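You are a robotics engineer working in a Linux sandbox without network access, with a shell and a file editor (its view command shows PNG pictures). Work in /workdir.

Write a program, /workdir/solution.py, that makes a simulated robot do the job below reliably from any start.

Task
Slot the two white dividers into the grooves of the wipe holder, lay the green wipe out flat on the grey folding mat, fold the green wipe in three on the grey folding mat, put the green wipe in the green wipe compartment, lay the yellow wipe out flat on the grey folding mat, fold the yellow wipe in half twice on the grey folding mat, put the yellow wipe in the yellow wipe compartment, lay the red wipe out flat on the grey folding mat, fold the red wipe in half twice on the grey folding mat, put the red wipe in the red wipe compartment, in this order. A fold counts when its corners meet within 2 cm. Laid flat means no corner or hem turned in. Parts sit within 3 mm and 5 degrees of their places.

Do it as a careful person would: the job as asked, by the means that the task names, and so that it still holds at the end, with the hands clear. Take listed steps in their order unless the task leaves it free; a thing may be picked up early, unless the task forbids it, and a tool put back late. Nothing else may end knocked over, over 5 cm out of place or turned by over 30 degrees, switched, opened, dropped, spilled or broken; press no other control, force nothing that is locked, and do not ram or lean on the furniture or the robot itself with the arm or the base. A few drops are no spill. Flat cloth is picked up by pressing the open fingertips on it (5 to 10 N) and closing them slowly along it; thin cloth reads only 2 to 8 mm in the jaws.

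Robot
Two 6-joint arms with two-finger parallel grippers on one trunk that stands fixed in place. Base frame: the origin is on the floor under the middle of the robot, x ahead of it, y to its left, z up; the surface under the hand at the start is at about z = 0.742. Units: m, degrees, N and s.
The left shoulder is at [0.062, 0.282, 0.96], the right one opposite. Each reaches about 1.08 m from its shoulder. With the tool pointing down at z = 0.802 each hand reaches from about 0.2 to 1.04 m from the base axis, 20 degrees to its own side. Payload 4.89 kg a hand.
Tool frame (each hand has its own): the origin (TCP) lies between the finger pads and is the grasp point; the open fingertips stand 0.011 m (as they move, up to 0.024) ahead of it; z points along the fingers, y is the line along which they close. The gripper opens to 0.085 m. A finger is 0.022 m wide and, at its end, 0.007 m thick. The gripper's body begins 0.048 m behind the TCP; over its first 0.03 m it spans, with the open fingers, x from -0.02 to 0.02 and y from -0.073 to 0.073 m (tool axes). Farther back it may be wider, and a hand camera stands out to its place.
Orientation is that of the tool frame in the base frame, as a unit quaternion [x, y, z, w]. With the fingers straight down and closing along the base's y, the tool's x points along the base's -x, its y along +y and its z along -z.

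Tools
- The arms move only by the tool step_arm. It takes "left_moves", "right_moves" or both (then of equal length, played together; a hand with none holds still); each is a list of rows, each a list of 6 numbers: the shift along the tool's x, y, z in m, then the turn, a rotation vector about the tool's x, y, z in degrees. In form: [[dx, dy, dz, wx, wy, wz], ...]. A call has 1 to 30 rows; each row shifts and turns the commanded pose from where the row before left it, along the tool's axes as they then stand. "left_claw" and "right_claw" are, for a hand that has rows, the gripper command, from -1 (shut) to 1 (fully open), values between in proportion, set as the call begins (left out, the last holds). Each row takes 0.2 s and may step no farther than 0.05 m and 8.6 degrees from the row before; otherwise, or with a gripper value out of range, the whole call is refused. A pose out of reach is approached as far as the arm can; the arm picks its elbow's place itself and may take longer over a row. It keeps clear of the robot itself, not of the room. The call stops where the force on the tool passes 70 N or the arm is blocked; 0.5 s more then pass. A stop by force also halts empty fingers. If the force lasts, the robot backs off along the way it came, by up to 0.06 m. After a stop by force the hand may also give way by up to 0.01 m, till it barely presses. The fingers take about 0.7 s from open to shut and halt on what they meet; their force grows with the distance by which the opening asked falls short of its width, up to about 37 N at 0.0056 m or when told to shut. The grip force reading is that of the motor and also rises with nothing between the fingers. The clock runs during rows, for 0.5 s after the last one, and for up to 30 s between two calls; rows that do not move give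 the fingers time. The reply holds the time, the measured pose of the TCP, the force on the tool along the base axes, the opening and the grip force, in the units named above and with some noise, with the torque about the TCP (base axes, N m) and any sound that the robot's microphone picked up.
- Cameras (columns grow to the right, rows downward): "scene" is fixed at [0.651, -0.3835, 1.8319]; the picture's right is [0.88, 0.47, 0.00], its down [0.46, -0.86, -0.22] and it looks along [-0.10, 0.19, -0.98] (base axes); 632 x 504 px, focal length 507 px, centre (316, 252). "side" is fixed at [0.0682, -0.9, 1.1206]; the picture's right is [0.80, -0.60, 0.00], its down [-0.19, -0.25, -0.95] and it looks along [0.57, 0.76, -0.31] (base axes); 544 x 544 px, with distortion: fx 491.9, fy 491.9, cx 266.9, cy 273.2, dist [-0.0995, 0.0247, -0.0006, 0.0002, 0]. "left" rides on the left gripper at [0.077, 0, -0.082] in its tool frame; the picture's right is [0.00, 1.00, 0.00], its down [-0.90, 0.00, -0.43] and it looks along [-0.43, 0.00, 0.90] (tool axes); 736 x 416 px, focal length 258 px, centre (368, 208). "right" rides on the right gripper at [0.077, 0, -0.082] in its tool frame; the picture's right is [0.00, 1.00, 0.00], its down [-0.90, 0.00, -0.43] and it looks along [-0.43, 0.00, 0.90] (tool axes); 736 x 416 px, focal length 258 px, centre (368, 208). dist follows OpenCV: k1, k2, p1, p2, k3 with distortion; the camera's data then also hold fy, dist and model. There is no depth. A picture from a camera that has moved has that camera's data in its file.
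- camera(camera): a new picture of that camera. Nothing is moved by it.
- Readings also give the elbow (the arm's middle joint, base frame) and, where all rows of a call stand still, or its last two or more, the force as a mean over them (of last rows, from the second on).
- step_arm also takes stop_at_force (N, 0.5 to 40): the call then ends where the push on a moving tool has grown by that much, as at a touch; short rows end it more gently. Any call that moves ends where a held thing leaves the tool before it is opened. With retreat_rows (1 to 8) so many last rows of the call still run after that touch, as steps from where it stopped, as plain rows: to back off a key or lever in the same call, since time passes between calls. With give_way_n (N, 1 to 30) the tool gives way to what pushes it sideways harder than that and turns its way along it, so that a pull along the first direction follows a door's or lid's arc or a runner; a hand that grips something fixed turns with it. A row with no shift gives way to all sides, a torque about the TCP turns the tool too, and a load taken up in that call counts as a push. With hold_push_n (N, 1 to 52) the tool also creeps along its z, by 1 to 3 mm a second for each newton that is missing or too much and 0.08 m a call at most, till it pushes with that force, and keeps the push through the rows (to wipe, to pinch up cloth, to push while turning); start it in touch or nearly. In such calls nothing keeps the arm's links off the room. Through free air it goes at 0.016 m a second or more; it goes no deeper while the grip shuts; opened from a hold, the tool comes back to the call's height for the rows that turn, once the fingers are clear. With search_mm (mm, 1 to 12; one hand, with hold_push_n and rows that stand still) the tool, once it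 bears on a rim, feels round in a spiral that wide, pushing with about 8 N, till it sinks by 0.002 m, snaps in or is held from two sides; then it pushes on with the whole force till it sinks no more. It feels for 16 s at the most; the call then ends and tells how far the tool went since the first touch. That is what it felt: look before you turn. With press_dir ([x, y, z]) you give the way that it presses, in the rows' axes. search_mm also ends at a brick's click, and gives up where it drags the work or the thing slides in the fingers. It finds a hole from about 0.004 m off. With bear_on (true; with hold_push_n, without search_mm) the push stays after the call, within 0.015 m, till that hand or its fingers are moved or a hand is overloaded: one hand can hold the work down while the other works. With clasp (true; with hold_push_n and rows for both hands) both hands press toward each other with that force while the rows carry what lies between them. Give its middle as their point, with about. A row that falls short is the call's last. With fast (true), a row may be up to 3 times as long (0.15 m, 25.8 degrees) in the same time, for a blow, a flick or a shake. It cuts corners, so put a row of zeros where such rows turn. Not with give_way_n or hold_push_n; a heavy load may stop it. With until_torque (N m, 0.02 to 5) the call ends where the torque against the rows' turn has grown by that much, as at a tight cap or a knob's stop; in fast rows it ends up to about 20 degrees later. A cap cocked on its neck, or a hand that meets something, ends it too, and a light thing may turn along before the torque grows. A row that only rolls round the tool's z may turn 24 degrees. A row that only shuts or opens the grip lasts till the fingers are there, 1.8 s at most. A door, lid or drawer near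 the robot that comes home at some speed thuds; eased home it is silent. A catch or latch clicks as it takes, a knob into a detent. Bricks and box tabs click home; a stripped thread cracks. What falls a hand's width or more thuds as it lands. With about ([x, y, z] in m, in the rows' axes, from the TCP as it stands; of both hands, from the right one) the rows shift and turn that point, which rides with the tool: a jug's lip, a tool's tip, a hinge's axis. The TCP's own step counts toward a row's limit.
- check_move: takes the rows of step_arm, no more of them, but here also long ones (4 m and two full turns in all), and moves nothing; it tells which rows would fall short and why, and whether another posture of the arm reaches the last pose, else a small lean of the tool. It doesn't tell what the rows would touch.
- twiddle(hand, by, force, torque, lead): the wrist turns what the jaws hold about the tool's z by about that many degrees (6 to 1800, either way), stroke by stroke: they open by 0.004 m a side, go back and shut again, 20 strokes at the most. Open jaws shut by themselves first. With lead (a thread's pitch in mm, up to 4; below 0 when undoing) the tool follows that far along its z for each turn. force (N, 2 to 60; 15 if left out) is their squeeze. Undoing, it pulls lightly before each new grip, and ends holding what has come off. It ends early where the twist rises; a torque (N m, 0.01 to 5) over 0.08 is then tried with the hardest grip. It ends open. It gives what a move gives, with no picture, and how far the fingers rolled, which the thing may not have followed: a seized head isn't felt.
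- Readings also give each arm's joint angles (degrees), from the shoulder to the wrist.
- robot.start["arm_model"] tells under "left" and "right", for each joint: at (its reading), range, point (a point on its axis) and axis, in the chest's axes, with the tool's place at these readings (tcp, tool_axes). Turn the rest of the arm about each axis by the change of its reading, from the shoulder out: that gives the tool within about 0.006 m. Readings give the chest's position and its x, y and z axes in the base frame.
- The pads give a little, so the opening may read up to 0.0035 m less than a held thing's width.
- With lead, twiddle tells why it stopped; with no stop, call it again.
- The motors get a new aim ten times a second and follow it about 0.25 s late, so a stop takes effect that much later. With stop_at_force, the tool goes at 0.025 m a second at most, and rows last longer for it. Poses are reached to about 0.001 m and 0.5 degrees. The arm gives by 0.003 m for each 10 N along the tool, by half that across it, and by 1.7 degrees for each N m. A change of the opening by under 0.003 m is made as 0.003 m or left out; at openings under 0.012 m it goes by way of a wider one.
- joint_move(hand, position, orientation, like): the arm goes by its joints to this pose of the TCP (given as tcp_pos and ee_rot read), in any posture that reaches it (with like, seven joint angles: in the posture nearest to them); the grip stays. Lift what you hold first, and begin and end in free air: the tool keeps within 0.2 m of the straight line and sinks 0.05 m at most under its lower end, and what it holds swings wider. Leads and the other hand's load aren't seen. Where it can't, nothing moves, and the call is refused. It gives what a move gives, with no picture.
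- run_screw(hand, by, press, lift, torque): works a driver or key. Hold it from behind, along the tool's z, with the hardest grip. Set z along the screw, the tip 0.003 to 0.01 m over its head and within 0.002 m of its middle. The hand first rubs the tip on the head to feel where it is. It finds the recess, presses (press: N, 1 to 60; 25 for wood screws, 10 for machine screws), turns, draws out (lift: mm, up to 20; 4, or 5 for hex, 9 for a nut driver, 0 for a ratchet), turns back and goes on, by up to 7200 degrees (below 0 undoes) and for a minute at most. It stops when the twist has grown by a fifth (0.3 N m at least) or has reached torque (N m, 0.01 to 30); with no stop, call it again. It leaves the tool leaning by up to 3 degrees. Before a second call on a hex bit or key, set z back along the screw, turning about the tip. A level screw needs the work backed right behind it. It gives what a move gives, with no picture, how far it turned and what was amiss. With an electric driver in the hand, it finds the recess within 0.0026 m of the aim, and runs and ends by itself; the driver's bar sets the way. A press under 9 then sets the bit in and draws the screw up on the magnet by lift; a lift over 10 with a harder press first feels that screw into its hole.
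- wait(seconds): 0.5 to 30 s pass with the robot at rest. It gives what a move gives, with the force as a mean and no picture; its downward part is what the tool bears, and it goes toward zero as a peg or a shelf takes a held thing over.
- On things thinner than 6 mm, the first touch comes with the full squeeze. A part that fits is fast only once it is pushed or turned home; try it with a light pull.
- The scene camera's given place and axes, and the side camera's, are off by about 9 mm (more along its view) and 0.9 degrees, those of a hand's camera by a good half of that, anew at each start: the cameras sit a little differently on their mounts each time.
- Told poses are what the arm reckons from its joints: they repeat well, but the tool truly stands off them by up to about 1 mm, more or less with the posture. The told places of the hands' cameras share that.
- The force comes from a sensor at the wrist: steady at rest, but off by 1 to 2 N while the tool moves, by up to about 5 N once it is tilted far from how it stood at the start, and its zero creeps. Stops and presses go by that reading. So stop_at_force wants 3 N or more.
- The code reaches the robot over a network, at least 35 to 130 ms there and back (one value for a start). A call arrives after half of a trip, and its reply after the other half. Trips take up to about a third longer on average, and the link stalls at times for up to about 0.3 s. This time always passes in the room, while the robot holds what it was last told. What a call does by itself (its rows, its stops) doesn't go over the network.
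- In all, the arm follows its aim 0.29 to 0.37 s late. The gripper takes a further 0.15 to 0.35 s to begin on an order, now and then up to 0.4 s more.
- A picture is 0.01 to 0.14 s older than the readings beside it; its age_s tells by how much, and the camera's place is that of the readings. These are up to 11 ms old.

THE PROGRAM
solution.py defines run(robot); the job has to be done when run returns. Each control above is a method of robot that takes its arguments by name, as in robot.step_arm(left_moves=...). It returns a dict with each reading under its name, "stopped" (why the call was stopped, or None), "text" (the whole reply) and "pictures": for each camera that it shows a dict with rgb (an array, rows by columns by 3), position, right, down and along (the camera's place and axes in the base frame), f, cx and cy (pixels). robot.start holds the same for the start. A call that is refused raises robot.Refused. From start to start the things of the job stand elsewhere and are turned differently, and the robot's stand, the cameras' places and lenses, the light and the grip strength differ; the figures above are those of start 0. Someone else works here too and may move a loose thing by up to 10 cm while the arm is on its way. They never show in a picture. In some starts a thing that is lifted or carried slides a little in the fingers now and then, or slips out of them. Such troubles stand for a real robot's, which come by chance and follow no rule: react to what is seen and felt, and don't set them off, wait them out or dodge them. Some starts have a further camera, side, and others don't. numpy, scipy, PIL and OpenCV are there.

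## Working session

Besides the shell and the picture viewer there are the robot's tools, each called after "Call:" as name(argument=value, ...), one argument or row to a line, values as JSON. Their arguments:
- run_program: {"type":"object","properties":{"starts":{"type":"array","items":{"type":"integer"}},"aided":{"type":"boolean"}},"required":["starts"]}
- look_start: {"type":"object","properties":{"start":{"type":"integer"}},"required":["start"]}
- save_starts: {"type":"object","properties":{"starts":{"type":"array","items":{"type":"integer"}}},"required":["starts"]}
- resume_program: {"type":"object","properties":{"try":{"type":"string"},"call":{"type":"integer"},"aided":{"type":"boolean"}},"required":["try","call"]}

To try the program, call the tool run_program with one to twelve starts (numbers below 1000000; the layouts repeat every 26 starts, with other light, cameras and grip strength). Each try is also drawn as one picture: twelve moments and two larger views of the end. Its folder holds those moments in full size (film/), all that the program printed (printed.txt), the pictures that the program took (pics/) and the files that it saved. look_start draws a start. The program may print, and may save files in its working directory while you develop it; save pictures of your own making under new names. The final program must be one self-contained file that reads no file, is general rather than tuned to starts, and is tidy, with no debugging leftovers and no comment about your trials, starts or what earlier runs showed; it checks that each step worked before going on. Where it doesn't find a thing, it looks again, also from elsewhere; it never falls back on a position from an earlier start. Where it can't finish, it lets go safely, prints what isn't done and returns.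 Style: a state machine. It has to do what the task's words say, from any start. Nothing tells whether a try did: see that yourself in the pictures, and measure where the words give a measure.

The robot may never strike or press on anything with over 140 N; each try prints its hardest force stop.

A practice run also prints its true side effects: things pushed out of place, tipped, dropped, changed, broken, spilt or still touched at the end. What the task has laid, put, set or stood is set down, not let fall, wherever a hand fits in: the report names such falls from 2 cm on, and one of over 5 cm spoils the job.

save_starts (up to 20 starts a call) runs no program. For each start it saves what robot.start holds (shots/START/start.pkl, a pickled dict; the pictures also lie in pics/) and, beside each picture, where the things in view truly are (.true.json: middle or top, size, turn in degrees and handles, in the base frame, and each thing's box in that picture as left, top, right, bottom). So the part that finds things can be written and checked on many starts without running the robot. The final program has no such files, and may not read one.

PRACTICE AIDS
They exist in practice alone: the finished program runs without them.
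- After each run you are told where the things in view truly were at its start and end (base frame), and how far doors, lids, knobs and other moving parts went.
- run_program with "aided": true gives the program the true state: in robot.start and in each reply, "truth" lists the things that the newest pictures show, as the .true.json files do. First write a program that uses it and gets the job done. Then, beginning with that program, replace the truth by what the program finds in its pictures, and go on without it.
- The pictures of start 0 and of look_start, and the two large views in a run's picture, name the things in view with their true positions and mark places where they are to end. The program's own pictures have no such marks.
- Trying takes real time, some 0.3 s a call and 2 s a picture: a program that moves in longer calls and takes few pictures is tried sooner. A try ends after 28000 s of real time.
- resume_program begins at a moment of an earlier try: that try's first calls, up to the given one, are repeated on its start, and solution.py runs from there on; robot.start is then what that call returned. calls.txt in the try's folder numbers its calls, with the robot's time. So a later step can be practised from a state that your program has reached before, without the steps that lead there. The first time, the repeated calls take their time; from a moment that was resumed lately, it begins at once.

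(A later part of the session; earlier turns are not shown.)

Call:
run_program(
  starts=[600,601,602,603,604,605,606,607,608,609,610,611],
  aided=true,
)

```text
start 600: the program ran to its end; ended at 202 s after 147 calls; force stops 0; side effects: none; picture: runs/138_start600/film.png
truly, at the start (base frame, m): white divider middle [0.751, -0.465, 0.78], turned -90.0 degrees; white divider middle [0.795, -0.465, 0.78], turned -90.0 degrees; green wipe middle [0.819, -0.05, 0.757], its own corners [[0.842, -0.022, 0.741], [0.789, 0.05, 0.756], [0.741, -0.131, 0.741], [0.886, -0.163, 0.742]], 36% lying open; grey folding mat top [0.538, -0.105, 0.741], turned -90.0 degrees; green wipe compartment top [0.644, -0.473, 0.744], turned -90.0 degrees; yellow wipe middle [0.497, 0.294, 0.757], its own corners [[0.483, 0.26, 0.741], [0.556, 0.209, 0.759], [0.536, 0.397, 0.741], [0.422, 0.389, 0.744]], 30% lying open; yellow wipe compartment top [0.482, -0.387, 0.744], turned -90.0 degrees; red wipe middle [0.749, 0.25, 0.756], its own corners [[0.721, 0.272, 0.741], [0.647, 0.233, 0.752], [0.825, 0.172, 0.741], [0.873, 0.306, 0.744]], 35% lying open; red wipe compartment top [0.482, -0.559, 0.744], turned -90.0 degrees
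truly, at the end (base frame, m): white divider middle [0.573, -0.386, 0.772], turned -90.0 degrees; white divider middle [0.764, -0.479, 0.769], turned -90.0 degrees; green wipe middle [0.819, -0.05, 0.757], its own corners [[0.842, -0.022, 0.741], [0.789, 0.05, 0.756], [0.741, -0.131, 0.741], [0.886, -0.163, 0.742]], 36% lying open; grey folding mat top [0.538, -0.105, 0.741], turned -90.0 degrees; green wipe compartment top [0.644, -0.473, 0.744], turned -90.0 degrees; yellow wipe middle [0.497, 0.294, 0.757], its own corners [[0.483, 0.26, 0.741], [0.556, 0.209, 0.759], [0.536, 0.397, 0.741], [0.422, 0.389, 0.744]], 30% lying open; yellow wipe compartment top [0.482, -0.387, 0.744], turned -90.0 degrees; red wipe middle [0.749, 0.25, 0.756], its own corners [[0.721, 0.272, 0.741], [0.647, 0.233, 0.752], [0.825, 0.172, 0.741], [0.873, 0.306, 0.744]], 35% lying open; red wipe compartment top [0.482, -0.559, 0.744], turned -90.0 degrees
slot divider: forced drop
free divider: the fingers met something above the divider
free divider: the fingers met something above the divider
free divider: the fingers met something above the divider
free divider: the fingers met something above the divider
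Not done: divider 2, the green wipe, the yellow wipe, the red wipe

start 601: the program ran to its end; ended at 202 s after 147 calls; force stops 0; side effects: none; picture: runs/138_start601/film.png
truly, at the start (base frame, m): white divider middle [0.851, -0.365, 0.78], turned -90.0 degrees; white divider middle [0.895, -0.365, 0.78], turned -90.0 degrees; green wipe middle [0.965, 0.05, 0.755], its own corners [[0.987, 0.089, 0.741], [0.927, 0.144, 0.749], [0.958, -0.04, 0.741], [1.034, -0.049, 0.743]], 30% lying open; grey folding mat top [0.638, -0.005, 0.741], turned -90.0 degrees; green wipe compartment top [0.744, -0.373, 0.744], turned -90.0 degrees; yellow wipe middle [0.571, 0.346, 0.757], its own corners [[0.56, 0.314, 0.741], [0.637, 0.269, 0.752], [0.577, 0.431, 0.741], [0.498, 0.413, 0.741]], 34% lying open; yellow wipe compartment top [0.582, -0.287, 0.744], turned -90.0 degrees; red wipe middle [0.848, 0.359, 0.757], its own corners [[0.817, 0.393, 0.741], [0.754, 0.327, 0.765], [0.924, 0.272, 0.741], [0.937, 0.363, 0.741]], 29% lying open; red wipe compartment top [0.582, -0.459, 0.744], turned -90.0 degrees
truly, at the end (base frame, m): white divider middle [0.673, -0.286, 0.772], turned -90.0 degrees; white divider middle [0.864, -0.358, 0.769], turned -90.0 degrees; green wipe middle [0.965, 0.05, 0.755], its own corners [[0.987, 0.089, 0.741], [0.927, 0.144, 0.749], [0.958, -0.04, 0.741], [1.034, -0.049, 0.743]], 30% lying open; grey folding mat top [0.638, -0.005, 0.741], turned -90.0 degrees; green wipe compartment top [0.744, -0.373, 0.744], turned -90.0 degrees; yellow wipe middle [0.571, 0.346, 0.757], its own corners [[0.56, 0.314, 0.741], [0.637, 0.269, 0.752], [0.577, 0.431, 0.741], [0.498, 0.413, 0.741]], 34% lying open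; yellow wipe compartment top [0.582, -0.287, 0.744], turned -90.0 degrees; red wipe middle [0.848, 0.359, 0.757], its own corners [[0.817, 0.393, 0.741], [0.754, 0.327, 0.765], [0.924, 0.272, 0.741], [0.937, 0.363, 0.741]], 29% lying open; red wipe compartment top [0.582, -0.459, 0.744], turned -90.0 degrees
slot divider: forced drop
free divider: the fingers met something above the divider
free divider: the fingers met something above the divider
free divider: the fingers met something above the divider
free divider: the fingers met something above the divider
Not done: divider 2, the green wipe, the yellow wipe, the red wipe

start 602: the program ran to its end; ended at 113 s after 76 calls; force stops 0; side effects: none; picture: runs/138_start602/film.png
truly, at the start (base frame, m): white divider middle [0.851, -0.365, 0.78], turned -90.0 degrees; white divider middle [0.895, -0.365, 0.78], turned -90.0 degrees; green wipe middle [0.926, 0.122, 0.756], its own corners [[0.944, 0.152, 0.741], [0.904, 0.22, 0.745], [0.907, 0.028, 0.741], [1.003, 0.082, 0.743]], 28% lying open; grey folding mat top [0.638, -0.005, 0.741], turned -90.0 degrees; green wipe compartment top [0.744, -0.373, 0.744], turned -90.0 degrees; yellow wipe middle [0.618, 0.359, 0.757], its own corners [[0.591, 0.321, 0.741], [0.641, 0.243, 0.759], [0.625, 0.437, 0.741], [0.573, 0.446, 0.741]], 35% lying open; yellow wipe compartment top [0.582, -0.287, 0.744], turned -90.0 degrees; red wipe middle [0.82, 0.34, 0.755], its own corners [[0.782, 0.363, 0.741], [0.72, 0.293, 0.756], [0.91, 0.3, 0.741], [0.919, 0.416, 0.742]], 33% lying open; red wipe compartment top [0.582, -0.459, 0.744], turned -90.0 degrees
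truly, at the end (base frame, m): white divider middle [0.673, -0.287, 0.772], turned -90.0 degrees; white divider middle [0.673, -0.458, 0.772], turned -90.0 degrees; green wipe middle [0.926, 0.122, 0.756], its own corners [[0.944, 0.152, 0.741], [0.904, 0.22, 0.745], [0.907, 0.028, 0.741], [1.003, 0.082, 0.743]], 28% lying open; grey folding mat top [0.638, -0.005, 0.741], turned -90.0 degrees; green wipe compartment top [0.744, -0.373, 0.744], turned -90.0 degrees; yellow wipe middle [0.618, 0.359, 0.757], its own corners [[0.591, 0.321, 0.741], [0.641, 0.243, 0.759], [0.625, 0.437, 0.741], [0.573, 0.446, 0.741]], 35% lying open; yellow wipe compartment top [0.582, -0.287, 0.744], turned -90.0 degrees; red wipe middle [0.82, 0.34, 0.755], its own corners [[0.782, 0.363, 0.741], [0.72, 0.293, 0.756], [0.91, 0.3, 0.741], [0.919, 0.416, 0.742]], 33% lying open; red wipe compartment top [0.582, -0.459, 0.744], turned -90.0 degrees
slot divider: forced drop
Done.

start 603: the program ran to its end; ended at 211 s after 134 calls; force stops 0; side effects: none; picture: runs/138_start603/film.png
truly, at the start (base frame, m): white divider middle [0.801, -0.365, 0.78], turned -90.0 degrees; white divider middle [0.845, -0.365, 0.78], turned -90.0 degrees; green wipe middle [0.883, 0.09, 0.757], its own corners [[0.896, 0.126, 0.741], [0.83, 0.182, 0.761], [0.881, -0.026, 0.75], [0.893, 0.008, 0.741]], 28% lying open; grey folding mat top [0.588, -0.005, 0.741], turned -90.0 degrees; green wipe compartment top [0.694, -0.373, 0.744], turned -90.0 degrees; yellow wipe middle [0.545, 0.321, 0.755], its own corners [[0.543, 0.292, 0.741], [0.601, 0.228, 0.755], [0.515, 0.383, 0.743], [0.524, 0.403, 0.741]], 26% lying open; yellow wipe compartment top [0.532, -0.287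, 0.744], turned -90.0 degrees; red wipe middle [0.814, 0.385, 0.754], its own corners [[0.773, 0.41, 0.741], [0.715, 0.346, 0.751], [0.909, 0.335, 0.741], [0.929, 0.454, 0.743]], 33% lying open; red wipe compartment top [0.532, -0.459, 0.744], turned -90.0 degrees
truly, at the end (base frame, m): white divider middle [0.622, -0.286, 0.772], turned -90.0 degrees; white divider middle [0.904, -0.369, 0.742], turned -94.0 degrees; green wipe middle [0.883, 0.09, 0.757], its own corners [[0.896, 0.126, 0.741], [0.83, 0.182, 0.761], [0.881, -0.026, 0.75], [0.893, 0.008, 0.741]], 28% lying open; grey folding mat top [0.588, -0.005, 0.741], turned -90.0 degrees; green wipe compartment top [0.694, -0.373, 0.744], turned -90.0 degrees; yellow wipe middle [0.545, 0.321, 0.755], its own corners [[0.543, 0.292, 0.741], [0.601, 0.228, 0.755], [0.515, 0.383, 0.743], [0.524, 0.403, 0.741]], 26% lying open; yellow wipe compartment top [0.532, -0.287, 0.744], turned -90.0 degrees; red wipe middle [0.814, 0.385, 0.754], its own corners [[0.773, 0.41, 0.741], [0.715, 0.346, 0.751], [0.909, 0.335, 0.741], [0.929, 0.454, 0.743]], 33% lying open; red wipe compartment top [0.532, -0.459, 0.744], turned -90.0 degrees
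slot divider: forced drop
raise divider: the fingers did not catch the fallen divider
free divider: no divider was found
raise divider: the fingers met something above the divider
free divider: no divider was found
Not done: divider 2, the green wipe, the yellow wipe, the red wipe

start 604: the program ran to its end; ended at 199 s after 135 calls; force stops 0; side effects: none; picture: runs/138_start604/film.png
truly, at the start (base frame, m): white divider middle [0.751, -0.465, 0.78], turned -90.0 degrees; white divider middle [0.795, -0.465, 0.78], turned -90.0 degrees; green wipe middle [0.838, 0.014, 0.756], its own corners [[0.86, 0.069, 0.741], [0.805, 0.122, 0.761], [0.812, -0.073, 0.741], [0.88, -0.089, 0.741]], 32% lying open; grey folding mat top [0.538, -0.105, 0.741], turned -90.0 degrees; green wipe compartment top [0.644, -0.473, 0.744], turned -90.0 degrees; yellow wipe middle [0.466, 0.312, 0.755], its own corners [[0.467, 0.275, 0.741], [0.517, 0.207, 0.755], [0.465, 0.385, 0.741], [0.363, 0.395, 0.741]], 39% lying open; yellow wipe compartment top [0.482, -0.387, 0.744], turned -90.0 degrees; red wipe middle [0.72, 0.24, 0.755], its own corners [[0.682, 0.263, 0.741], [0.62, 0.193, 0.756], [0.81, 0.2, 0.741], [0.819, 0.316, 0.742]], 33% lying open; red wipe compartment top [0.482, -0.559, 0.744], turned -90.0 degrees
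truly, at the end (base frame, m): white divider middle [0.573, -0.387, 0.772], turned -90.0 degrees; white divider middle [0.733, -0.477, 0.761], turned -90.0 degrees; green wipe middle [0.838, 0.014, 0.756], its own corners [[0.86, 0.069, 0.741], [0.805, 0.122, 0.761], [0.812, -0.073, 0.741], [0.88, -0.089, 0.741]], 32% lying open; grey folding mat top [0.538, -0.105, 0.741], turned -90.0 degrees; green wipe compartment top [0.644, -0.473, 0.744], turned -90.0 degrees; yellow wipe middle [0.466, 0.312, 0.755], its own corners [[0.467, 0.275, 0.741], [0.517, 0.207, 0.755], [0.465, 0.385, 0.741], [0.363, 0.395, 0.741]], 39% lying open; yellow wipe compartment top [0.482, -0.387, 0.744], turned -90.0 degrees; red wipe middle [0.72, 0.24, 0.755], its own corners [[0.682, 0.263, 0.741], [0.62, 0.193, 0.756], [0.81, 0.2, 0.741], [0.819, 0.316, 0.742]], 33% lying open; red wipe compartment top [0.482, -0.559, 0.744], turned -90.0 degrees
slot divider: the divider does not enter its grooves
raise divider: the fallen divider could not be drawn clear
slot divider: forced drop
free divider: the divider slipped from the fingers
free divider: the divider slipped from the fingers
Not done: divider 2, the green wipe, the yellow wipe, the red wipe

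start 605: the program ran to its end; ended at 203 s after 148 calls; force stops 0; side effects: none; picture: runs/138_start605/film.png
truly, at the start (base frame, m): white divider middle [0.851, -0.415, 0.78], turned -90.0 degrees; white divider middle [0.895, -0.415, 0.78], turned -90.0 degrees; green wipe middle [0.907, 0.024, 0.755], its own corners [[0.93, 0.065, 0.741], [0.858, 0.118, 0.767], [0.851, -0.067, 0.741], [0.956, -0.08, 0.743]], 30% lying open; grey folding mat top [0.638, -0.055, 0.741], turned -90.0 degrees; green wipe compartment top [0.744, -0.423, 0.744], turned -90.0 degrees; yellow wipe middle [0.571, 0.302, 0.757], its own corners [[0.551, 0.259, 0.741], [0.622, 0.213, 0.751], [0.58, 0.39, 0.742], [0.523, 0.387, 0.741]], 32% lying open; yellow wipe compartment top [0.582, -0.337, 0.744], turned -90.0 degrees; red wipe middle [0.816, 0.343, 0.756], its own corners [[0.774, 0.365, 0.741], [0.719, 0.298, 0.755], [0.907, 0.298, 0.741], [0.914, 0.45, 0.743]], 37% lying open; red wipe compartment top [0.582, -0.509, 0.744], turned -90.0 degrees
truly, at the end (base frame, m): white divider middle [0.673, -0.337, 0.772], turned -90.0 degrees; white divider middle [0.833, -0.409, 0.761], turned -90.0 degrees; green wipe middle [0.907, 0.024, 0.755], its own corners [[0.93, 0.065, 0.741], [0.858, 0.118, 0.767], [0.851, -0.067, 0.741], [0.956, -0.08, 0.743]], 30% lying open; grey folding mat top [0.638, -0.055, 0.741], turned -90.0 degrees; green wipe compartment top [0.744, -0.423, 0.744], turned -90.0 degrees; yellow wipe middle [0.571, 0.302, 0.757], its own corners [[0.551, 0.259, 0.741], [0.622, 0.213, 0.751], [0.58, 0.39, 0.742], [0.523, 0.387, 0.741]], 32% lying open; yellow wipe compartment top [0.582, -0.337, 0.744], turned -90.0 degrees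; red wipe middle [0.816, 0.343, 0.756], its own corners [[0.774, 0.365, 0.741], [0.719, 0.298, 0.755], [0.907, 0.298, 0.741], [0.914, 0.45, 0.743]], 37% lying open; red wipe compartment top [0.582, -0.509, 0.744], turned -90.0 degrees
slot divider: forced drop
free divider: the divider slipped from the fingers
free divider: the fingers met something above the divider
free divider: the fingers met something above the divider
free divider: the fingers met something above the divider
Not done: divider 2, the green wipe, the yellow wipe, the red wipe

start 606: the program ran to its end; ended at 210 s after 122 calls; force stops 0; side effects: none; picture: runs/138_start606/film.png
truly, at the start (base frame, m): white divider middle [0.701, -0.315, 0.78], turned -90.0 degrees; white divider middle [0.745, -0.315, 0.78], turned -90.0 degrees; green wipe middle [0.755, 0.122, 0.756], its own corners [[0.782, 0.16, 0.741], [0.712, 0.221, 0.763], [0.699, 0.025, 0.741], [0.831, 0.019, 0.745]], 33% lying open; grey folding mat top [0.488, 0.045, 0.741], turned -90.0 degrees; green wipe compartment top [0.594, -0.323, 0.744], turned -90.0 degrees; yellow wipe middle [0.431, 0.362, 0.756], its own corners [[0.416, 0.325, 0.741], [0.477, 0.258, 0.759], [0.478, 0.458, 0.741], [0.368, 0.451, 0.741]], 34% lying open; yellow wipe compartment top [0.432, -0.237, 0.744], turned -90.0 degrees; red wipe middle [0.689, 0.459, 0.755], its own corners [[0.654, 0.463, 0.741], [0.623, 0.381, 0.756], [0.783, 0.444, 0.741], [0.747, 0.572, 0.742]], 36% lying open; red wipe compartment top [0.432, -0.409, 0.744], turned -90.0 degrees
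truly, at the end (base frame, m): white divider middle [0.523, -0.237, 0.772], turned -90.0 degrees; white divider middle [0.523, -0.409, 0.772], turned -90.0 degrees; green wipe middle [0.755, 0.122, 0.756], its own corners [[0.782, 0.16, 0.741], [0.712, 0.221, 0.763], [0.699, 0.025, 0.741], [0.831, 0.019, 0.745]], 33% lying open; grey folding mat top [0.488, 0.045, 0.741], turned -90.0 degrees; green wipe compartment top [0.594, -0.323, 0.744], turned -90.0 degrees; yellow wipe middle [0.431, 0.362, 0.756], its own corners [[0.416, 0.325, 0.741], [0.477, 0.258, 0.759], [0.478, 0.458, 0.741], [0.368, 0.451, 0.741]], 34% lying open; yellow wipe compartment top [0.432, -0.237, 0.744], turned -90.0 degrees; red wipe middle [0.689, 0.459, 0.755], its own corners [[0.654, 0.463, 0.741], [0.623, 0.381, 0.756], [0.783, 0.444, 0.741], [0.747, 0.572, 0.742]], 36% lying open; red wipe compartment top [0.432, -0.409, 0.744], turned -90.0 degrees
slot divider: forced drop
Done.

start 607: the program ran to its end; ended at 201 s after 113 calls; force stops 0; side effects: none; picture: runs/138_start607/film.png
truly, at the start (base frame, m): white divider middle [0.851, -0.315, 0.78], turned -90.0 degrees; white divider middle [0.895, -0.315, 0.78], turned -90.0 degrees; green wipe middle [0.945, 0.1, 0.756], its own corners [[0.969, 0.132, 0.741], [0.907, 0.194, 0.763], [0.848, 0.034, 0.741], [0.963, -0.001, 0.745]], 31% lying open; grey folding mat top [0.638, 0.045, 0.741], turned -90.0 degrees; green wipe compartment top [0.744, -0.323, 0.744], turned -90.0 degrees; yellow wipe middle [0.548, 0.394, 0.756], its own corners [[0.52, 0.358, 0.741], [0.583, 0.293, 0.75], [0.608, 0.482, 0.741], [0.471, 0.508, 0.744]], 36% lying open; yellow wipe compartment top [0.582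, -0.237, 0.744], turned -90.0 degrees; red wipe middle [0.806, 0.422, 0.756], its own corners [[0.778, 0.449, 0.741], [0.7, 0.413, 0.753], [0.884, 0.385, 0.742], [0.916, 0.487, 0.746]], 35% lying open; red wipe compartment top [0.582, -0.409, 0.744], turned -90.0 degrees
truly, at the end (base frame, m): white divider middle [0.557, 0.045, 0.769], turned 90.0 degrees; white divider middle [0.839, -0.3, 0.78], turned -93.0 degrees; green wipe middle [0.945, 0.1, 0.756], its own corners [[0.969, 0.132, 0.741], [0.907, 0.194, 0.763], [0.848, 0.034, 0.741], [0.963, -0.001, 0.745]], 31% lying open; grey folding mat top [0.638, 0.045, 0.741], turned -90.0 degrees; green wipe compartment top [0.744, -0.323, 0.744], turned -90.0 degrees; yellow wipe middle [0.548, 0.394, 0.756], its own corners [[0.52, 0.358, 0.741], [0.583, 0.293, 0.75], [0.608, 0.482, 0.741], [0.471, 0.508, 0.744]], 36% lying open; yellow wipe compartment top [0.582, -0.237, 0.744], turned -90.0 degrees; red wipe middle [0.806, 0.422, 0.756], its own corners [[0.778, 0.449, 0.741], [0.7, 0.413, 0.753], [0.884, 0.385, 0.742], [0.916, 0.487, 0.746]], 35% lying open; red wipe compartment top [0.582, -0.409, 0.744], turned -90.0 degrees
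slot divider: forced drop
slot divider: the divider does not enter its grooves
slot divider: the divider does not enter its grooves
slot divider: the divider does not enter its grooves
Not done: divider 1, divider 2, the green wipe, the yellow wipe, the red wipe

start 608: the program ran to its end; ended at 111 s after 76 calls; force stops 0; side effects: none; picture: runs/138_start608/film.png
truly, at the start (base frame, m): white divider middle [0.701, -0.315, 0.78], turned -90.0 degrees; white divider middle [0.745, -0.315, 0.78], turned -90.0 degrees; green wipe middle [0.745, 0.155, 0.755], its own corners [[0.745, 0.205, 0.741], [0.684, 0.24, 0.758], [0.688, 0.06, 0.741], [0.82, 0.063, 0.743]], 31% lying open; grey folding mat top [0.488, 0.045, 0.741], turned -90.0 degrees; green wipe compartment top [0.594, -0.323, 0.744], turned -90.0 degrees; yellow wipe middle [0.446, 0.356, 0.756], its own corners [[0.436, 0.321, 0.741], [0.494, 0.266, 0.748], [0.474, 0.457, 0.741], [0.403, 0.438, 0.741]], 33% lying open; yellow wipe compartment top [0.432, -0.237, 0.744], turned -90.0 degrees; red wipe middle [0.67, 0.39, 0.755], its own corners [[0.632, 0.413, 0.741], [0.57, 0.343, 0.756], [0.76, 0.35, 0.741], [0.769, 0.466, 0.742]], 33% lying open; red wipe compartment top [0.432, -0.409, 0.744], turned -90.0 degrees
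truly, at the end (base frame, m): white divider middle [0.524, -0.237, 0.772], turned -90.0 degrees; white divider middle [0.523, -0.409, 0.772], turned -90.0 degrees; green wipe middle [0.745, 0.155, 0.755], its own corners [[0.745, 0.205, 0.741], [0.684, 0.24, 0.758], [0.688, 0.06, 0.741], [0.82, 0.063, 0.743]], 31% lying open; grey folding mat top [0.488, 0.045, 0.741], turned -90.0 degrees; green wipe compartment top [0.594, -0.323, 0.744], turned -90.0 degrees; yellow wipe middle [0.446, 0.356, 0.756], its own corners [[0.436, 0.321, 0.741], [0.494, 0.266, 0.748], [0.474, 0.457, 0.741], [0.403, 0.438, 0.741]], 33% lying open; yellow wipe compartment top [0.432, -0.237, 0.744], turned -90.0 degrees; red wipe middle [0.67, 0.39, 0.755], its own corners [[0.632, 0.413, 0.741], [0.57, 0.343, 0.756], [0.76, 0.35, 0.741], [0.769, 0.466, 0.742]], 33% lying open; red wipe compartment top [0.432, -0.409, 0.744], turned -90.0 degrees
slot divider: forced drop
Done.

start 609: the program ran to its end; ended at 167 s after 108 calls; force stops 0; side effects: none; picture: runs/138_start609/film.png
truly, at the start (base frame, m): white divider middle [0.851, -0.365, 0.78], turned -90.0 degrees; white divider middle [0.895, -0.365, 0.78], turned -90.0 degrees; green wipe middle [0.932, 0.068, 0.755], its own corners [[0.946, 0.103, 0.741], [0.894, 0.162, 0.76], [0.898, -0.029, 0.741], [0.989, -0.034, 0.743]], 31% lying open; grey folding mat top [0.638, -0.005, 0.741], turned -90.0 degrees; green wipe compartment top [0.744, -0.373, 0.744], turned -90.0 degrees; yellow wipe middle [0.579, 0.386, 0.755], its own corners [[0.579, 0.351, 0.741], [0.646, 0.303, 0.752], [0.558, 0.46, 0.741], [0.542, 0.462, 0.741]], 30% lying open; yellow wipe compartment top [0.582, -0.287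, 0.744], turned -90.0 degrees; red wipe middle [0.831, 0.383, 0.755], its own corners [[0.794, 0.396, 0.741], [0.75, 0.308, 0.763], [0.939, 0.324, 0.741], [0.92, 0.485, 0.743]], 35% lying open; red wipe compartment top [0.582, -0.459, 0.744], turned -90.0 degrees
truly, at the end (base frame, m): white divider middle [0.673, -0.287, 0.772], turned -90.0 degrees; white divider middle [0.673, -0.457, 0.772], turned -90.0 degrees; green wipe middle [0.932, 0.068, 0.755], its own corners [[0.946, 0.103, 0.741], [0.894, 0.162, 0.76], [0.898, -0.029, 0.741], [0.989, -0.034, 0.743]], 31% lying open; grey folding mat top [0.638, -0.005, 0.741], turned -90.0 degrees; green wipe compartment top [0.744, -0.373, 0.744], turned -90.0 degrees; yellow wipe middle [0.579, 0.386, 0.755], its own corners [[0.579, 0.351, 0.741], [0.646, 0.303, 0.752], [0.558, 0.46, 0.741], [0.542, 0.462, 0.741]], 30% lying open; yellow wipe compartment top [0.582, -0.287, 0.744], turned -90.0 degrees; red wipe middle [0.831, 0.383, 0.755], its own corners [[0.794, 0.396, 0.741], [0.75, 0.308, 0.763], [0.939, 0.324, 0.741], [0.92, 0.485, 0.743]], 35% lying open; red wipe compartment top [0.582, -0.459, 0.744], turned -90.0 degrees
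slot divider: forced drop
raise divider: the fallen divider could not be drawn clear
Done.

start 610: the program ran to its end; ended at 154 s after 96 calls; force stops 0; side effects: none; picture: runs/138_start610/film.png
truly, at the start (base frame, m): white divider middle [0.801, -0.465, 0.78], turned -90.0 degrees; white divider middle [0.845, -0.465, 0.78], turned -90.0 degrees; green wipe middle [0.867, -0.039, 0.754], its own corners [[0.888, 0.009, 0.743], [0.821, 0.056, 0.749], [0.807, -0.134, 0.741], [0.923, -0.116, 0.741]], 39% lying open; grey folding mat top [0.588, -0.105, 0.741], turned -90.0 degrees; green wipe compartment top [0.694, -0.473, 0.744], turned -90.0 degrees; yellow wipe middle [0.526, 0.202, 0.757], its own corners [[0.504, 0.172, 0.742], [0.561, 0.104, 0.761], [0.592, 0.271, 0.741], [0.49, 0.305, 0.741]], 36% lying open; yellow wipe compartment top [0.532, -0.387, 0.744], turned -90.0 degrees; red wipe middle [0.819, 0.263, 0.756], its own corners [[0.78, 0.291, 0.741], [0.719, 0.223, 0.761], [0.906, 0.253, 0.741], [0.862, 0.34, 0.743]], 27% lying open; red wipe compartment top [0.532, -0.559, 0.744], turned -90.0 degrees
truly, at the end (base frame, m): white divider middle [0.623, -0.387, 0.772], turned -90.0 degrees; white divider middle [0.623, -0.559, 0.772], turned -90.0 degrees; green wipe middle [0.867, -0.039, 0.754], its own corners [[0.888, 0.009, 0.743], [0.821, 0.056, 0.749], [0.807, -0.134, 0.741], [0.923, -0.116, 0.741]], 39% lying open; grey folding mat top [0.588, -0.105, 0.741], turned -90.0 degrees; green wipe compartment top [0.694, -0.473, 0.744], turned -90.0 degrees; yellow wipe middle [0.526, 0.202, 0.757], its own corners [[0.504, 0.172, 0.742], [0.561, 0.104, 0.761], [0.592, 0.271, 0.741], [0.49, 0.305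, 0.741]], 36% lying open; yellow wipe compartment top [0.532, -0.387, 0.744], turned -90.0 degrees; red wipe middle [0.819, 0.263, 0.756], its own corners [[0.78, 0.291, 0.741], [0.719, 0.223, 0.761], [0.906, 0.253, 0.741], [0.862, 0.34, 0.743]], 27% lying open; red wipe compartment top [0.532, -0.559, 0.744], turned -90.0 degrees
slot divider: forced drop
Done.

start 611: the program ran to its end; ended at 149 s after 95 calls; force stops 0; side effects: none; picture: runs/138_start611/film.png
truly, at the start (base frame, m): white divider middle [0.851, -0.365, 0.78], turned -90.0 degrees; white divider middle [0.895, -0.365, 0.78], turned -90.0 degrees; green wipe middle [0.964, 0.058, 0.756], its own corners [[0.984, 0.099, 0.741], [0.918, 0.156, 0.759], [0.938, -0.033, 0.741], [1.025, -0.015, 0.742]], 30% lying open; grey folding mat top [0.638, -0.005, 0.741], turned -90.0 degrees; green wipe compartment top [0.744, -0.373, 0.744], turned -90.0 degrees; yellow wipe middle [0.556, 0.337, 0.755], its own corners [[0.548, 0.316, 0.741], [0.569, 0.24, 0.752], [0.619, 0.416, 0.743], [0.536, 0.446, 0.743]], 30% lying open; yellow wipe compartment top [0.582, -0.287, 0.744], turned -90.0 degrees; red wipe middle [0.824, 0.385, 0.755], its own corners [[0.785, 0.402, 0.741], [0.725, 0.345, 0.749], [0.911, 0.362, 0.741], [0.923, 0.486, 0.741]], 37% lying open; red wipe compartment top [0.582, -0.459, 0.744], turned -90.0 degrees
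truly, at the end (base frame, m): white divider middle [0.673, -0.286, 0.772], turned -90.0 degrees; white divider middle [0.673, -0.459, 0.772], turned -90.0 degrees; green wipe middle [0.964, 0.058, 0.756], its own corners [[0.984, 0.099, 0.741], [0.918, 0.156, 0.759], [0.938, -0.033, 0.741], [1.025, -0.015, 0.742]], 30% lying open; grey folding mat top [0.638, -0.005, 0.741], turned -90.0 degrees; green wipe compartment top [0.744, -0.373, 0.744], turned -90.0 degrees; yellow wipe middle [0.556, 0.337, 0.755], its own corners [[0.548, 0.316, 0.741], [0.569, 0.24, 0.752], [0.619, 0.416, 0.743], [0.536, 0.446, 0.743]], 30% lying open; yellow wipe compartment top [0.582, -0.287, 0.744], turned -90.0 degrees; red wipe middle [0.824, 0.385, 0.755], its own corners [[0.785, 0.402, 0.741], [0.725, 0.345, 0.749], [0.911, 0.362, 0.741], [0.923, 0.486, 0.741]], 37% lying open; red wipe compartment top [0.582, -0.459, 0.744], turned -90.0 degrees
slot divider: forced drop
Done.
```

```bash
cd /workdir; for s in 600 603 604 605 607; do echo "=== $s"; awk '/DROPPED/{f=1} f' runs/138_start$s/log.txt | grep -v "^\[ *[0-9]*\] look\|faces.*\[\] \[\]" | grep -A1000 "DROPPED" | grep -v "^.\{8\}  t=.*o0.08[0-9]*  *$" | sed 's/np.float64//g; s/^\[ *[0-9]*\] *//' | cut -c1-210 | head -$([ $s = 600 ] && echo 22 || echo 34); done
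```

```text
=== 600
DROPPED [([-0.0, 0.088], 0.772, -90.0, 0), ([0.191, -0.006], 0.769, -90.0, 58)]
t=64.6 (1.9s, real 1.2) r [0.765, -0.4739, 0.8976] e1 F[0.1, -0.3, -0.5] o0.0   
FAILED forced drop
t=66.8 (2.2s, real 1.7) l [0.48, 0.3143, 1.0503] e1 F[-0.7, 0.0, -0.1] o0.0847 {'fast': True}  
t=68.1 (1.3s, real 0.8) r [0.765, -0.4739, 0.8976] e1 F[0.1, -0.1, -0.7] o0.0201   
STATE CHECK_SLOT ['green'] 68
t=69.7 (1.6s, real 1.0) r [0.5737, -0.5514, 0.9353] e1 F[0.3, 0.2, 0.0] o0.0853 {'fast': True}  
seated None [([-0.0, 0.088], 0.772, -90.0, 0), ([0.191, -0.006], 0.769, -90.0, 58)]
STATE RAISE_DIVIDER ['green'] 70
t=71.4 (1.7s, real 1.2) l [0.4798, 0.3146, 1.0503] e1 F[-1.0, 0.6, -0.2] o0.0847 r [0.6729, -0.4749, 1.0696] e1 F[-0.2, 0.0, 0.2] o0.0853 {'fast': True}  
t=73.9 (2.5s, real 1.8) l [0.4798, 0.3146, 1.0503] e1 F[-0.1, -0.5, 0.3] o0.0847 r [0.5439, -0.1442, 1.0696] e1 F[-0.1, -0.1, -0.2] o0.0853 {'fast': True}  
STATE TAKE_DIVIDER ['green'] 74
t=76.1 (2.2s, real 1.3) l [0.48, 0.3147, 1.0504] e1 F[-0.7, 0.1, 0.4] o0.0847 r [0.6724, -0.4752, 1.0698] e1 F[-0.2, 0.5, 0.1] o0.0853 {'fast': True}  
faces [0.005] [([0.001, 0.084], (90.0))] [0.91]
t=78.4 (2.3s, real 1.2) l [0.4799, 0.3146, 1.0505] e1 F[-0.2, 0.1, 0.4] o0.0847 r [0.5429, -0.1445, 1.0677] e1 F[0.2, -0.3, 0.2] o0.0853 {'fast': True}  
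t=80.7 (2.3s, real 1.6) l [0.4801, 0.3144, 1.0504] e1 F[-0.3, -0.1, 0.0] o0.0847 r [0.5725, -0.5049, 1.0683] e1 F[0.5, 0.3, 0.3] o0.0853 {'fast': True}  
faces [0.005] [([0.0, 0.082], (90.0))] [0.92]
t=82.9 (2.2s, real 1.4) l [0.48, 0.3142, 1.05] e1 F[0.1, 0.4, -0.3] o0.0847 r [0.6728, -0.3246, 1.0682] e1 F[0.0, 0.3, 0.1] o0.0853 {'fast': True}  
faces [0.005] [([0.002, 0.089], (90.0))] [0.89]
STATE FREE_DIVIDER ['green'] 83
t=85.0 (2.1s, real 1.4) l [0.48, 0.3146, 1.0501] e0 F[-0.1, 0.2, -0.7] o0.0847 r [0.6728, -0.4749, 1.0684] e1 F[0.2, 0.3, 0.3] o0.0853 {'fast': True}  
faces (0.018, 0.026, 0.034, 0.044, 0.056) [([0.187, -0.006], (90.0)), ([-0.027, 0.096], (90.0)), ([-0.125, -0.084], (90.0))] [0.78 0.66 0.63]
=== 603
DROPPED [([-0.0, 0.088], 0.772, -90.0, 0), ([0.286, 0.003], 0.742, -94.0, 90)]
t=64.5 (1.5s, real 0.8) r [0.8477, -0.373, 0.896] e0 F[-0.2, 0.4, 0.8] o0.0   
FAILED forced drop
t=66.7 (2.2s, real 1.3) l [0.4805, 0.415, 1.0506] e1 F[0.4, -0.3, 0.5] o0.0852 {'fast': True}  
t=68.0 (1.3s, real 0.7) r [0.8477, -0.3731, 0.896] e0 F[-0.4, 0.2, 0.3] o0.02   
STATE CHECK_SLOT ['green'] 68
t=70.0 (2.0s, real 2.1) r [0.6235, -0.4511, 0.9365] e2 F[-0.2, 0.4, 0.0] o0.0852 {'fast': True}  
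seated None [([-0.0, 0.088], 0.772, -90.0, 0), ([0.286, 0.003], 0.742, -94.0, 90)]
STATE RAISE_DIVIDER ['green'] 70
t=71.7 (1.7s, real 2.3) l [0.4805, 0.4153, 1.0504] e1 F[0.5, 0.0, 0.2] o0.0852 r [0.7229, -0.3743, 1.0691] e0 F[-0.4, 0.3, 0.3] o0.0852 {'fast': True}  
faces [0.056] [([0.285, 0.001], (86.0))] [0.87]
t=74.6 (2.9s, real 1.8) r [0.9068, -0.3727, 0.829] e2 F[0.1, -1.1, -0.2] o0.08 {'fast': True}  
t=78.4 (3.8s, real 2.9) r [0.9081, -0.3719, 0.7574] e12 F[-0.3, 0.8, 0.9] o0.0804 {'stop_at_force': 4} stopped in row 2 (right hand): the force on the tool changed by as much as was asked; the commanded pose no
t=79.5 (1.1s, real 0.9) l [0.4807, 0.4148, 1.0503] e1 F[0.5, -0.1, 0.2] o0.0852 r [0.9074, -0.3711, 0.8595] e1 F[0.1, -0.4, -0.4] o0.08 {'fast': True}  
t=80.8 (1.3s, real 1.0) l [0.4805, 0.4148, 1.0504] e1 F[0.3, 0.1, 0.0] o0.0852 r [0.9263, -0.372, 0.9594] e2 F[-0.2, 0.0, 0.6] o0.0852 {'fast': True}  
fallen 0.7444 [([0.286, 0.002], (86.0))] [0.95] [([-0.0, 0.088], 0.772, -90.0, 0), ([0.286, 0.002], 0.742, -94.0, 90)]
t=83.5 (2.7s, real 2.0) l [0.4806, 0.4147, 1.0504] e1 F[0.2, 0.1, 0.2] o0.0704 r [0.9057, -0.4196, 0.8505] e1 F[0.3, -0.2, 0.5] o0.0704 {'fast': True}  
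t=87.8 (4.3s, real 3.3) r [0.9061, -0.4192, 0.7627] e4 F[-0.1, -0.3, 7.5] o0.0708 {'stop_at_force': 8}  
t=90.0 (2.2s, real 3.0) r [0.9068, -0.4194, 0.7684] e8 F[-1.1, 0.0, 18.0] o0.0   
FAILED the fingers did not catch the fallen divider
t=92.5 (2.5s, real 3.5) l [0.4807, 0.4145, 1.0499] e1 F[0.3, -0.2, 0.3] o0.0852 {'fast': True}  
t=94.8 (2.3s, real 2.0) r [0.9067, -0.4193, 0.7688] e0 F[0.4, -0.6, 1.0] o0.02   
STATE TAKE_DIVIDER ['green'] 95
t=95.8 (1.0s, real 1.3) l [0.4812, 0.4143, 1.0498] e1 F[0.2, -0.1, -0.5] o0.0852 r [0.9061, -0.4198, 0.8509] e9 F[0.7, 0.0, 0.5] o0.02 {'fast': True}  
t=97.3 (1.5s, real 0.8) l [0.4799, 0.4147, 1.0503] e0 F[0.2, 0.2, 0.2] o0.0852 r [0.7232, -0.3734, 1.0699] e1 F[-0.1, -0.5, 0.3] o0.0852 {'fast': True}  
faces [0.005] [([0.001, 0.084], (90.0))] [0.91]
t=99.6 (2.3s, real 1.5) l [0.4799, 0.4149, 1.0502] e0 F[0.3, 0.2, -0.1] o0.0852 r [0.5906, -0.0445, 1.0679] e1 F[-0.2, -0.1, -0.6] o0.0852 {'fast': True}  
t=101.8 (2.2s, real 1.5) l [0.4799, 0.4147, 1.0503] e0 F[0.2, -0.2, 0.5] o0.0852 r [0.623, -0.4051, 1.0683] e1 F[0.1, 0.0, 0.6] o0.0852 {'fast': True}  
faces [0.005] [([0.001, 0.084], (90.0))] [0.92]
t=104.6 (2.8s, real 2.0) l [0.4793, 0.4153, 1.05] e1 F[0.3, -0.6, 0.0] o0.0852 r [0.7221, -0.2241, 1.0679] e1 F[-0.1, -0.3, 0.4] o0.0852 {'fast': True}  
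faces [0.005] [([0.002, 0.078], (90.0))] [0.89]
STATE FREE_DIVIDER ['green'] 105
t=107.4 (2.8s, real 2.1) l [0.4792, 0.415, 1.0503] e1 F[0.2, 0.0, -0.1] o0.0852 r [0.7228, -0.3738, 1.0672] e2 F[0.2, -0.4, -0.1] o0.0852 {'fast': True}  
faces (0.018, 0.026, 0.034, 0.044, 0.056) [([-0.005, 0.095], (90.0)), ([-0.125, -0.083], (90.0))] [0.66 0.61]
=== 604
DROPPED [([0.0, 0.085], 0.772, -90.0, 0), ([0.16, -0.005], 0.761, -90.0, 45)]
t=108.1 (1.6s, real 1.5) r [0.7395, -0.4726, 0.9081] e1 F[0.5, -0.3, -0.6] o0.0   
FAILED forced drop
t=109.5 (1.4s, real 1.6) l [0.4802, 0.3158, 1.0497] e0 F[-0.5, -0.1, 0.0] o0.0396   
t=111.7 (2.2s, real 1.5) l [0.4802, 0.3158, 1.0498] e0 F[-0.4, 0.2, -0.1] o0.0851 {'fast': True}  
t=113.3 (1.6s, real 1.0) r [0.7395, -0.4726, 0.9081] e1 F[0.1, -0.5, -0.4] o0.02   
STATE CHECK_SLOT ['green'] 113
t=115.8 (2.5s, real 1.6) r [0.5732, -0.5492, 0.9344] e1 F[-0.4, 0.2, -0.1] o0.0851 {'fast': True}  
seated None [([0.0, 0.085], 0.772, -90.0, 0), ([0.16, -0.005], 0.761, -90.0, 45)]
STATE RAISE_DIVIDER ['green'] 116
t=117.6 (1.8s, real 1.2) l [0.4799, 0.3163, 1.0497] e1 F[-0.6, -0.3, 0.3] o0.0851 r [0.673, -0.4725, 1.0691] e1 F[-0.6, -0.3, -0.7] o0.0851 {'fast': True}  
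t=119.9 (2.3s, real 1.6) l [0.4807, 0.316, 1.0498] e1 F[-0.2, 0.0, 0.1] o0.0851 r [0.5433, -0.1423, 1.0677] e2 F[-0.1, -0.3, 0.0] o0.0851 {'fast': True}  
STATE TAKE_DIVIDER ['green'] 120
t=122.3 (2.4s, real 1.4) l [0.4807, 0.316, 1.0498] e1 F[-0.7, 0.1, 0.5] o0.0851 r [0.672, -0.4732, 1.0675] e2 F[-0.4, 0.3, -0.3] o0.0851 {'fast': True}  
faces [0.005] [([0.002, 0.084], (90.0))] [0.9]
t=124.8 (2.5s, real 1.5) l [0.4806, 0.3159, 1.0499] e1 F[-0.5, -0.7, -0.5] o0.0851 r [0.5439, -0.1432, 1.0678] e2 F[-0.5, -0.6, -0.3] o0.0851 {'fast': True}  
t=127.2 (2.4s, real 1.3) l [0.4803, 0.3159, 1.0495] e1 F[-0.9, -0.1, 0.6] o0.0851 r [0.5722, -0.5024, 1.0692] e1 F[-0.2, -0.3, 0.1] o0.0851 {'fast': True}  
faces [0.005] [([0.001, 0.084], (90.0))] [0.9]
t=130.3 (3.1s, real 1.5) l [0.4801, 0.3158, 1.0498] e0 F[-0.8, -0.4, -0.1] o0.0851 r [0.6725, -0.3235, 1.0699] e1 F[-0.4, 0.1, 0.0] o0.0851 {'fast': True}  
faces [0.005] [([0.001, 0.088], (90.0))] [0.9]
STATE FREE_DIVIDER ['green'] 130
t=133.4 (3.1s, real 1.4) l [0.4803, 0.3159, 1.05] e0 F[-0.6, 0.0, -0.3] o0.0851 r [0.6728, -0.4723, 1.0695] e1 F[-0.5, 0.1, 0.2] o0.0851 {'fast': True}  
faces (0.018, 0.026, 0.034, 0.044, 0.056) [([0.171, -0.003], (90.0)), ([-0.028, 0.096], (90.0))] [0.84 0.65]
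t=137.7 (4.3s, real 2.2) l [0.4805, 0.3158, 1.0499] e1 F[-0.3, -0.1, -0.2] o0.0605 r [0.7431, -0.5364, 0.8501] e1 F[-0.4, -0.3, 0.2] o0.0605 {'fast': True}  
t=140.4 (2.7s, real 1.6) r [0.7433, -0.5363, 0.8035] e1 F[-0.5, -0.2, 0.4] o0.0605 {'stop_at_force': 8}  
t=142.3 (1.9s, real 1.2) r [0.7461, -0.5365, 0.8087] e6 F[5.2, -0.8, 7.8] o0.0   
t=143.7 (1.4s, real 1.3) r [0.742, -0.5365, 0.8668] e509 F[-0.3, 0.0, -0.6] o0.0  stopped in row 4 (right hand): the held thing left the tool; the commanded pose is now the measured one 
DIV 0.0 [([0.573, -0.387, 0.772], -90.0, 0), ([0.733, -0.477, 0.761], -90.0, 45)]
FAILED the divider slipped from the fingers
t=145.7 (2.0s, real 1.0) l [0.4803, 0.3159, 1.05] e0 F[-0.3, 0.0, 0.0] o0.0851 {'fast': True}  
t=147.0 (1.3s, real 1.0) r [0.742, -0.5365, 0.8668] e0 F[-0.4, 0.1, -0.5] o0.02   
STATE CHECK_SLOT ['green'] 147
t=148.6 (1.6s, real 0.9) r [0.5725, -0.5497, 0.9352] e0 F[-0.1, 0.4, 0.3] o0.0851 {'fast': True}  
seated None [([0.0, 0.085], 0.772, -90.0, 0), ([0.16, -0.005], 0.761, -90.0, 45)]
=== 605
DROPPED [([-0.001, 0.086], 0.772, -90.0, 0), ([0.159, 0.013], 0.761, -90.0, 45)]
t=61.5 (1.7s, real 1.1) r [0.8273, -0.4216, 0.9082] e0 F[0.0, 0.1, -0.6] o0.0   
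FAILED forced drop
t=63.5 (2.0s, real 1.1) l [0.4802, 0.3645, 1.0505] e1 F[0.3, -0.9, -0.6] o0.0848 {'fast': True}  
t=64.8 (1.3s, real 0.7) r [0.8273, -0.4216, 0.9082] e0 F[0.1, 0.1, -0.6] o0.02   
STATE CHECK_SLOT ['green'] 65
t=67.1 (2.3s, real 1.6) r [0.6745, -0.5003, 0.9346] e1 F[0.2, -0.2, 0.3] o0.0853 {'fast': True}  
seated None [([-0.001, 0.086], 0.772, -90.0, 0), ([0.159, 0.013], 0.761, -90.0, 45)]
STATE RAISE_DIVIDER ['green'] 67
t=68.8 (1.7s, real 1.1) l [0.48, 0.3648, 1.0501] e0 F[0.4, -0.5, -0.1] o0.0848 r [0.7747, -0.4233, 1.0689] e1 F[0.3, 0.1, 0.1] o0.0853 {'fast': True}  
t=71.1 (2.3s, real 1.5) l [0.4797, 0.3652, 1.0503] e0 F[0.3, -0.6, -0.8] o0.0848 r [0.644, -0.093, 1.0683] e1 F[0.0, 0.4, 0.2] o0.0853 {'fast': True}  
STATE TAKE_DIVIDER ['green'] 71
t=73.4 (2.3s, real 1.3) l [0.4798, 0.3642, 1.0504] e1 F[0.1, -0.8, -0.5] o0.0848 r [0.7745, -0.4242, 1.0693] e1 F[0.2, -0.3, 0.1] o0.0853 {'fast': True}  
faces [0.005] [([0.003, 0.083], (90.0))] [0.9]
t=76.7 (3.3s, real 2.1) l [0.48, 0.3643, 1.0503] e1 F[0.3, -0.7, -0.3] o0.0848 r [0.6443, -0.0937, 1.0684] e1 F[0.1, -0.4, 0.2] o0.0853 {'fast': True}  
t=79.0 (2.3s, real 1.8) l [0.4802, 0.3638, 1.05] e1 F[-0.1, -0.6, -0.3] o0.0848 r [0.6741, -0.4539, 1.0687] e0 F[0.3, 0.3, 0.0] o0.0853 {'fast': True}  
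faces [0.005] [([0.0, 0.084], (90.0))] [0.92]
t=81.0 (2.0s, real 1.5) l [0.48, 0.3647, 1.0501] e0 F[0.3, -1.0, 0.0] o0.0848 r [0.7744, -0.2732, 1.0682] e1 F[-0.2, -0.3, -0.1] o0.0853 {'fast': True}  
faces [0.005] [([0.002, 0.09], (90.0))] [0.91]
STATE FREE_DIVIDER ['green'] 81
t=83.7 (2.7s, real 1.9) l [0.4797, 0.3649, 1.0502] e0 F[0.4, -0.9, -0.4] o0.0848 r [0.7747, -0.4234, 1.069] e1 F[-0.1, 0.3, 0.1] o0.0853 {'fast': True}  
faces (0.018, 0.026, 0.034, 0.044, 0.056) [([0.171, 0.013], (90.0)), ([-0.027, 0.095], (90.0)), ([-0.125, -0.084], (90.0))] [0.79 0.62 0.61]
t=87.5 (3.8s, real 2.0) l [0.4796, 0.3658, 1.0508] e1 F[0.4, -0.4, 0.1] o0.0601 r [0.8449, -0.3472, 0.8507] e1 F[0.2, 0.3, 0.8] o0.0603 {'fast': True}  
t=90.0 (2.5s, real 1.4) r [0.845, -0.3477, 0.8031] e1 F[0.3, 0.3, 0.6] o0.0603 {'stop_at_force': 8}  
t=91.7 (1.7s, real 1.6) r [0.8475, -0.3478, 0.8078] e5 F[6.4, 0.3, 7.7] o0.0   
t=92.8 (1.1s, real 1.0) r [0.8437, -0.3469, 0.8619] e496 F[0.1, 0.0, 0.4] o0.0  stopped in row 4 (right hand): the held thing left the tool; the commanded pose is now the measured one 
DIV 0.0 [([0.673, -0.337, 0.772], -90.0, 0), ([0.833, -0.409, 0.761], -90.0, 45)]
FAILED the divider slipped from the fingers
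t=94.5 (1.7s, real 1.1) l [0.4797, 0.366, 1.0507] e1 F[0.4, -0.5, 0.1] o0.0848 {'fast': True}  
t=96.0 (1.5s, real 0.9) r [0.844, -0.3469, 0.8618] e0 F[0.4, 0.0, 0.2] o0.02   
STATE CHECK_SLOT ['green'] 96
t=97.6 (1.6s, real 1.3) r [0.6743, -0.5007, 0.9348] e0 F[0.0, 0.0, 0.0] o0.0853 {'fast': True}  
seated None [([-0.001, 0.086], 0.772, -90.0, 0), ([0.159, 0.013], 0.761, -90.0, 45)]
STATE RAISE_DIVIDER ['green'] 98
=== 607
DROPPED [([0.212, 0.007], 0.779, -90.0, 21), ([0.224, 0.009], 0.78, -90.0, 4)]
t=30.0 (1.8s, real 2.0) r [0.8587, -0.3234, 0.9019] e0 F[-0.1, 0.5, 0.7] o0.0   
FAILED forced drop
t=32.1 (2.1s, real 1.9) l [0.4797, 0.4644, 1.0507] e1 F[0.1, 0.2, -0.5] o0.0853 {'fast': True}  
t=33.7 (1.6s, real 1.2) r [0.8587, -0.3234, 0.902] e0 F[0.2, 0.8, 0.6] o0.02   
STATE CHECK_SLOT ['green'] 34
t=36.1 (2.4s, real 1.2) r [0.6733, -0.2283, 0.9349] e1 F[0.4, -0.2, 0.3] o0.0848 {'fast': True}  
seated None [([0.205, 0.007], 0.775, -90.0, 38), ([0.224, 0.009], 0.78, -90.0, 4)]
STATE RAISE_DIVIDER ['green'] 36
t=38.0 (1.9s, real 1.0) l [0.4799, 0.4642, 1.0507] e1 F[-0.5, -0.4, -0.2] o0.0853 r [0.7727, -0.3238, 1.0691] e1 F[0.7, 0.2, -0.3] o0.0848 {'fast': True}  
t=40.4 (2.4s, real 1.3) l [0.4796, 0.4643, 1.0509] e1 F[-0.2, -0.4, -0.2] o0.0853 r [0.6448, 0.0073, 1.0679] e2 F[0.6, -0.2, 0.8] o0.0848 {'fast': True}  
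STATE TAKE_DIVIDER ['green'] 40
t=42.7 (2.3s, real 1.5) l [0.4796, 0.4642, 1.0507] e1 F[-0.2, 0.1, -0.7] o0.0853 r [0.7724, -0.325, 1.0684] e1 F[0.4, 0.0, 0.3] o0.0848 {'fast': True}  
faces [0.005] [([0.226, 0.008], (90.0))] [0.95]
t=44.8 (2.1s, real 1.3) r [0.8983, -0.308, 0.9423] e1 F[0.7, 0.1, 0.1] o0.0848 {'fast': True}  
trace_divider Frame(origin=array([ 0.8977, -0.3161]), turn=(89.6596329783827)) [ True  True] 0.808 0.164147584084295
t=47.1 (2.3s, real 1.5) l [0.4797, 0.464, 1.0507] e1 F[-0.4, 0.2, 0.0] o0.0256 r [0.8981, -0.3142, 0.8497] e1 F[1.1, 0.1, 1.0] o0.0256 {'fast': True}  
t=49.7 (2.6s, real 2.0) r [0.8971, -0.3144, 0.8081] e2 F[-2.7, -1.3, 6.7] o0.0268 {'stop_at_force': 8}  
t=55.4 (5.7s, real 6.6) r [0.8966, -0.3143, 0.8155] e10 F[-6.7, -3.3, 19.9] o0.0116   
t=57.0 (1.6s, real 2.0) r [0.8981, -0.3142, 0.8558] e10 F[0.7, -0.1, -1.2] o0.0076   
DIV 0.0076 [([0.897, -0.319, 0.807], -90.0, 1), ([0.901, -0.314, 0.825], -90.0, 3)]
STATE SLOT_DIVIDER ['green'] 57
t=60.0 (3.0s, real 3.2) r [0.6735, -0.237, 0.8506] e1 F[3.2, 0.3, 0.7] o0.0084   
DIV 0.0084 [([0.677, -0.241, 0.803], -90.0, 11), ([0.677, -0.237, 0.82], -90.0, 12)]
t=62.1 (2.1s, real 2.4) r [0.6755, -0.2368, 0.825] e33 F[6.1, 0.6, -0.2] o0.0088 {'stop_at_force': 8} stopped in row 2 (right hand): the force on the tool changed by as much as was asked; the commanded pose now
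DIV 0.0088 [([0.681, -0.241, 0.777], -89.0, 14), ([0.68, -0.236, 0.794], -89.0, 15)]
FAILED the divider does not enter its grooves
t=63.5 (1.4s, real 1.8) l [0.4799, 0.4641, 1.0504] e1 F[-0.1, 0.6, -0.1] o0.0408   
t=65.6 (2.1s, real 2.6) l [0.4802, 0.4639, 1.05] e1 F[0.0, 0.5, -0.1] o0.0853 {'fast': True}  
t=67.1 (1.5s, real 1.5) r [0.6961, -0.2449, 0.8995] e218 F[0.0, -0.7, -0.4] o0.0076  stopped in row 4 (right hand): the held thing left the tool; the commanded pose is now the measured one 
t=75.5 (8.4s, real 8.3) r [0.8468, -0.2988, 0.8225] e57 F[-8.3, -2.2, 0.7] o0.0048 {'stop_at_force': 12} stopped in row 5 (right hand): the force on the tool changed by as much as was asked; the commanded pose 
t=77.7 (2.2s, real 2.0) r [0.8455, -0.2984, 0.8224] e1 F[1.3, -0.4, 0.0] o0.0248   
STATE CHECK_SLOT ['green'] 78
t=78.7 (1.0s, real 0.7) r [0.8487, -0.2979, 0.8622] e4 F[-0.1, 0.1, -0.7] o0.0248 {'fast': True}  
```

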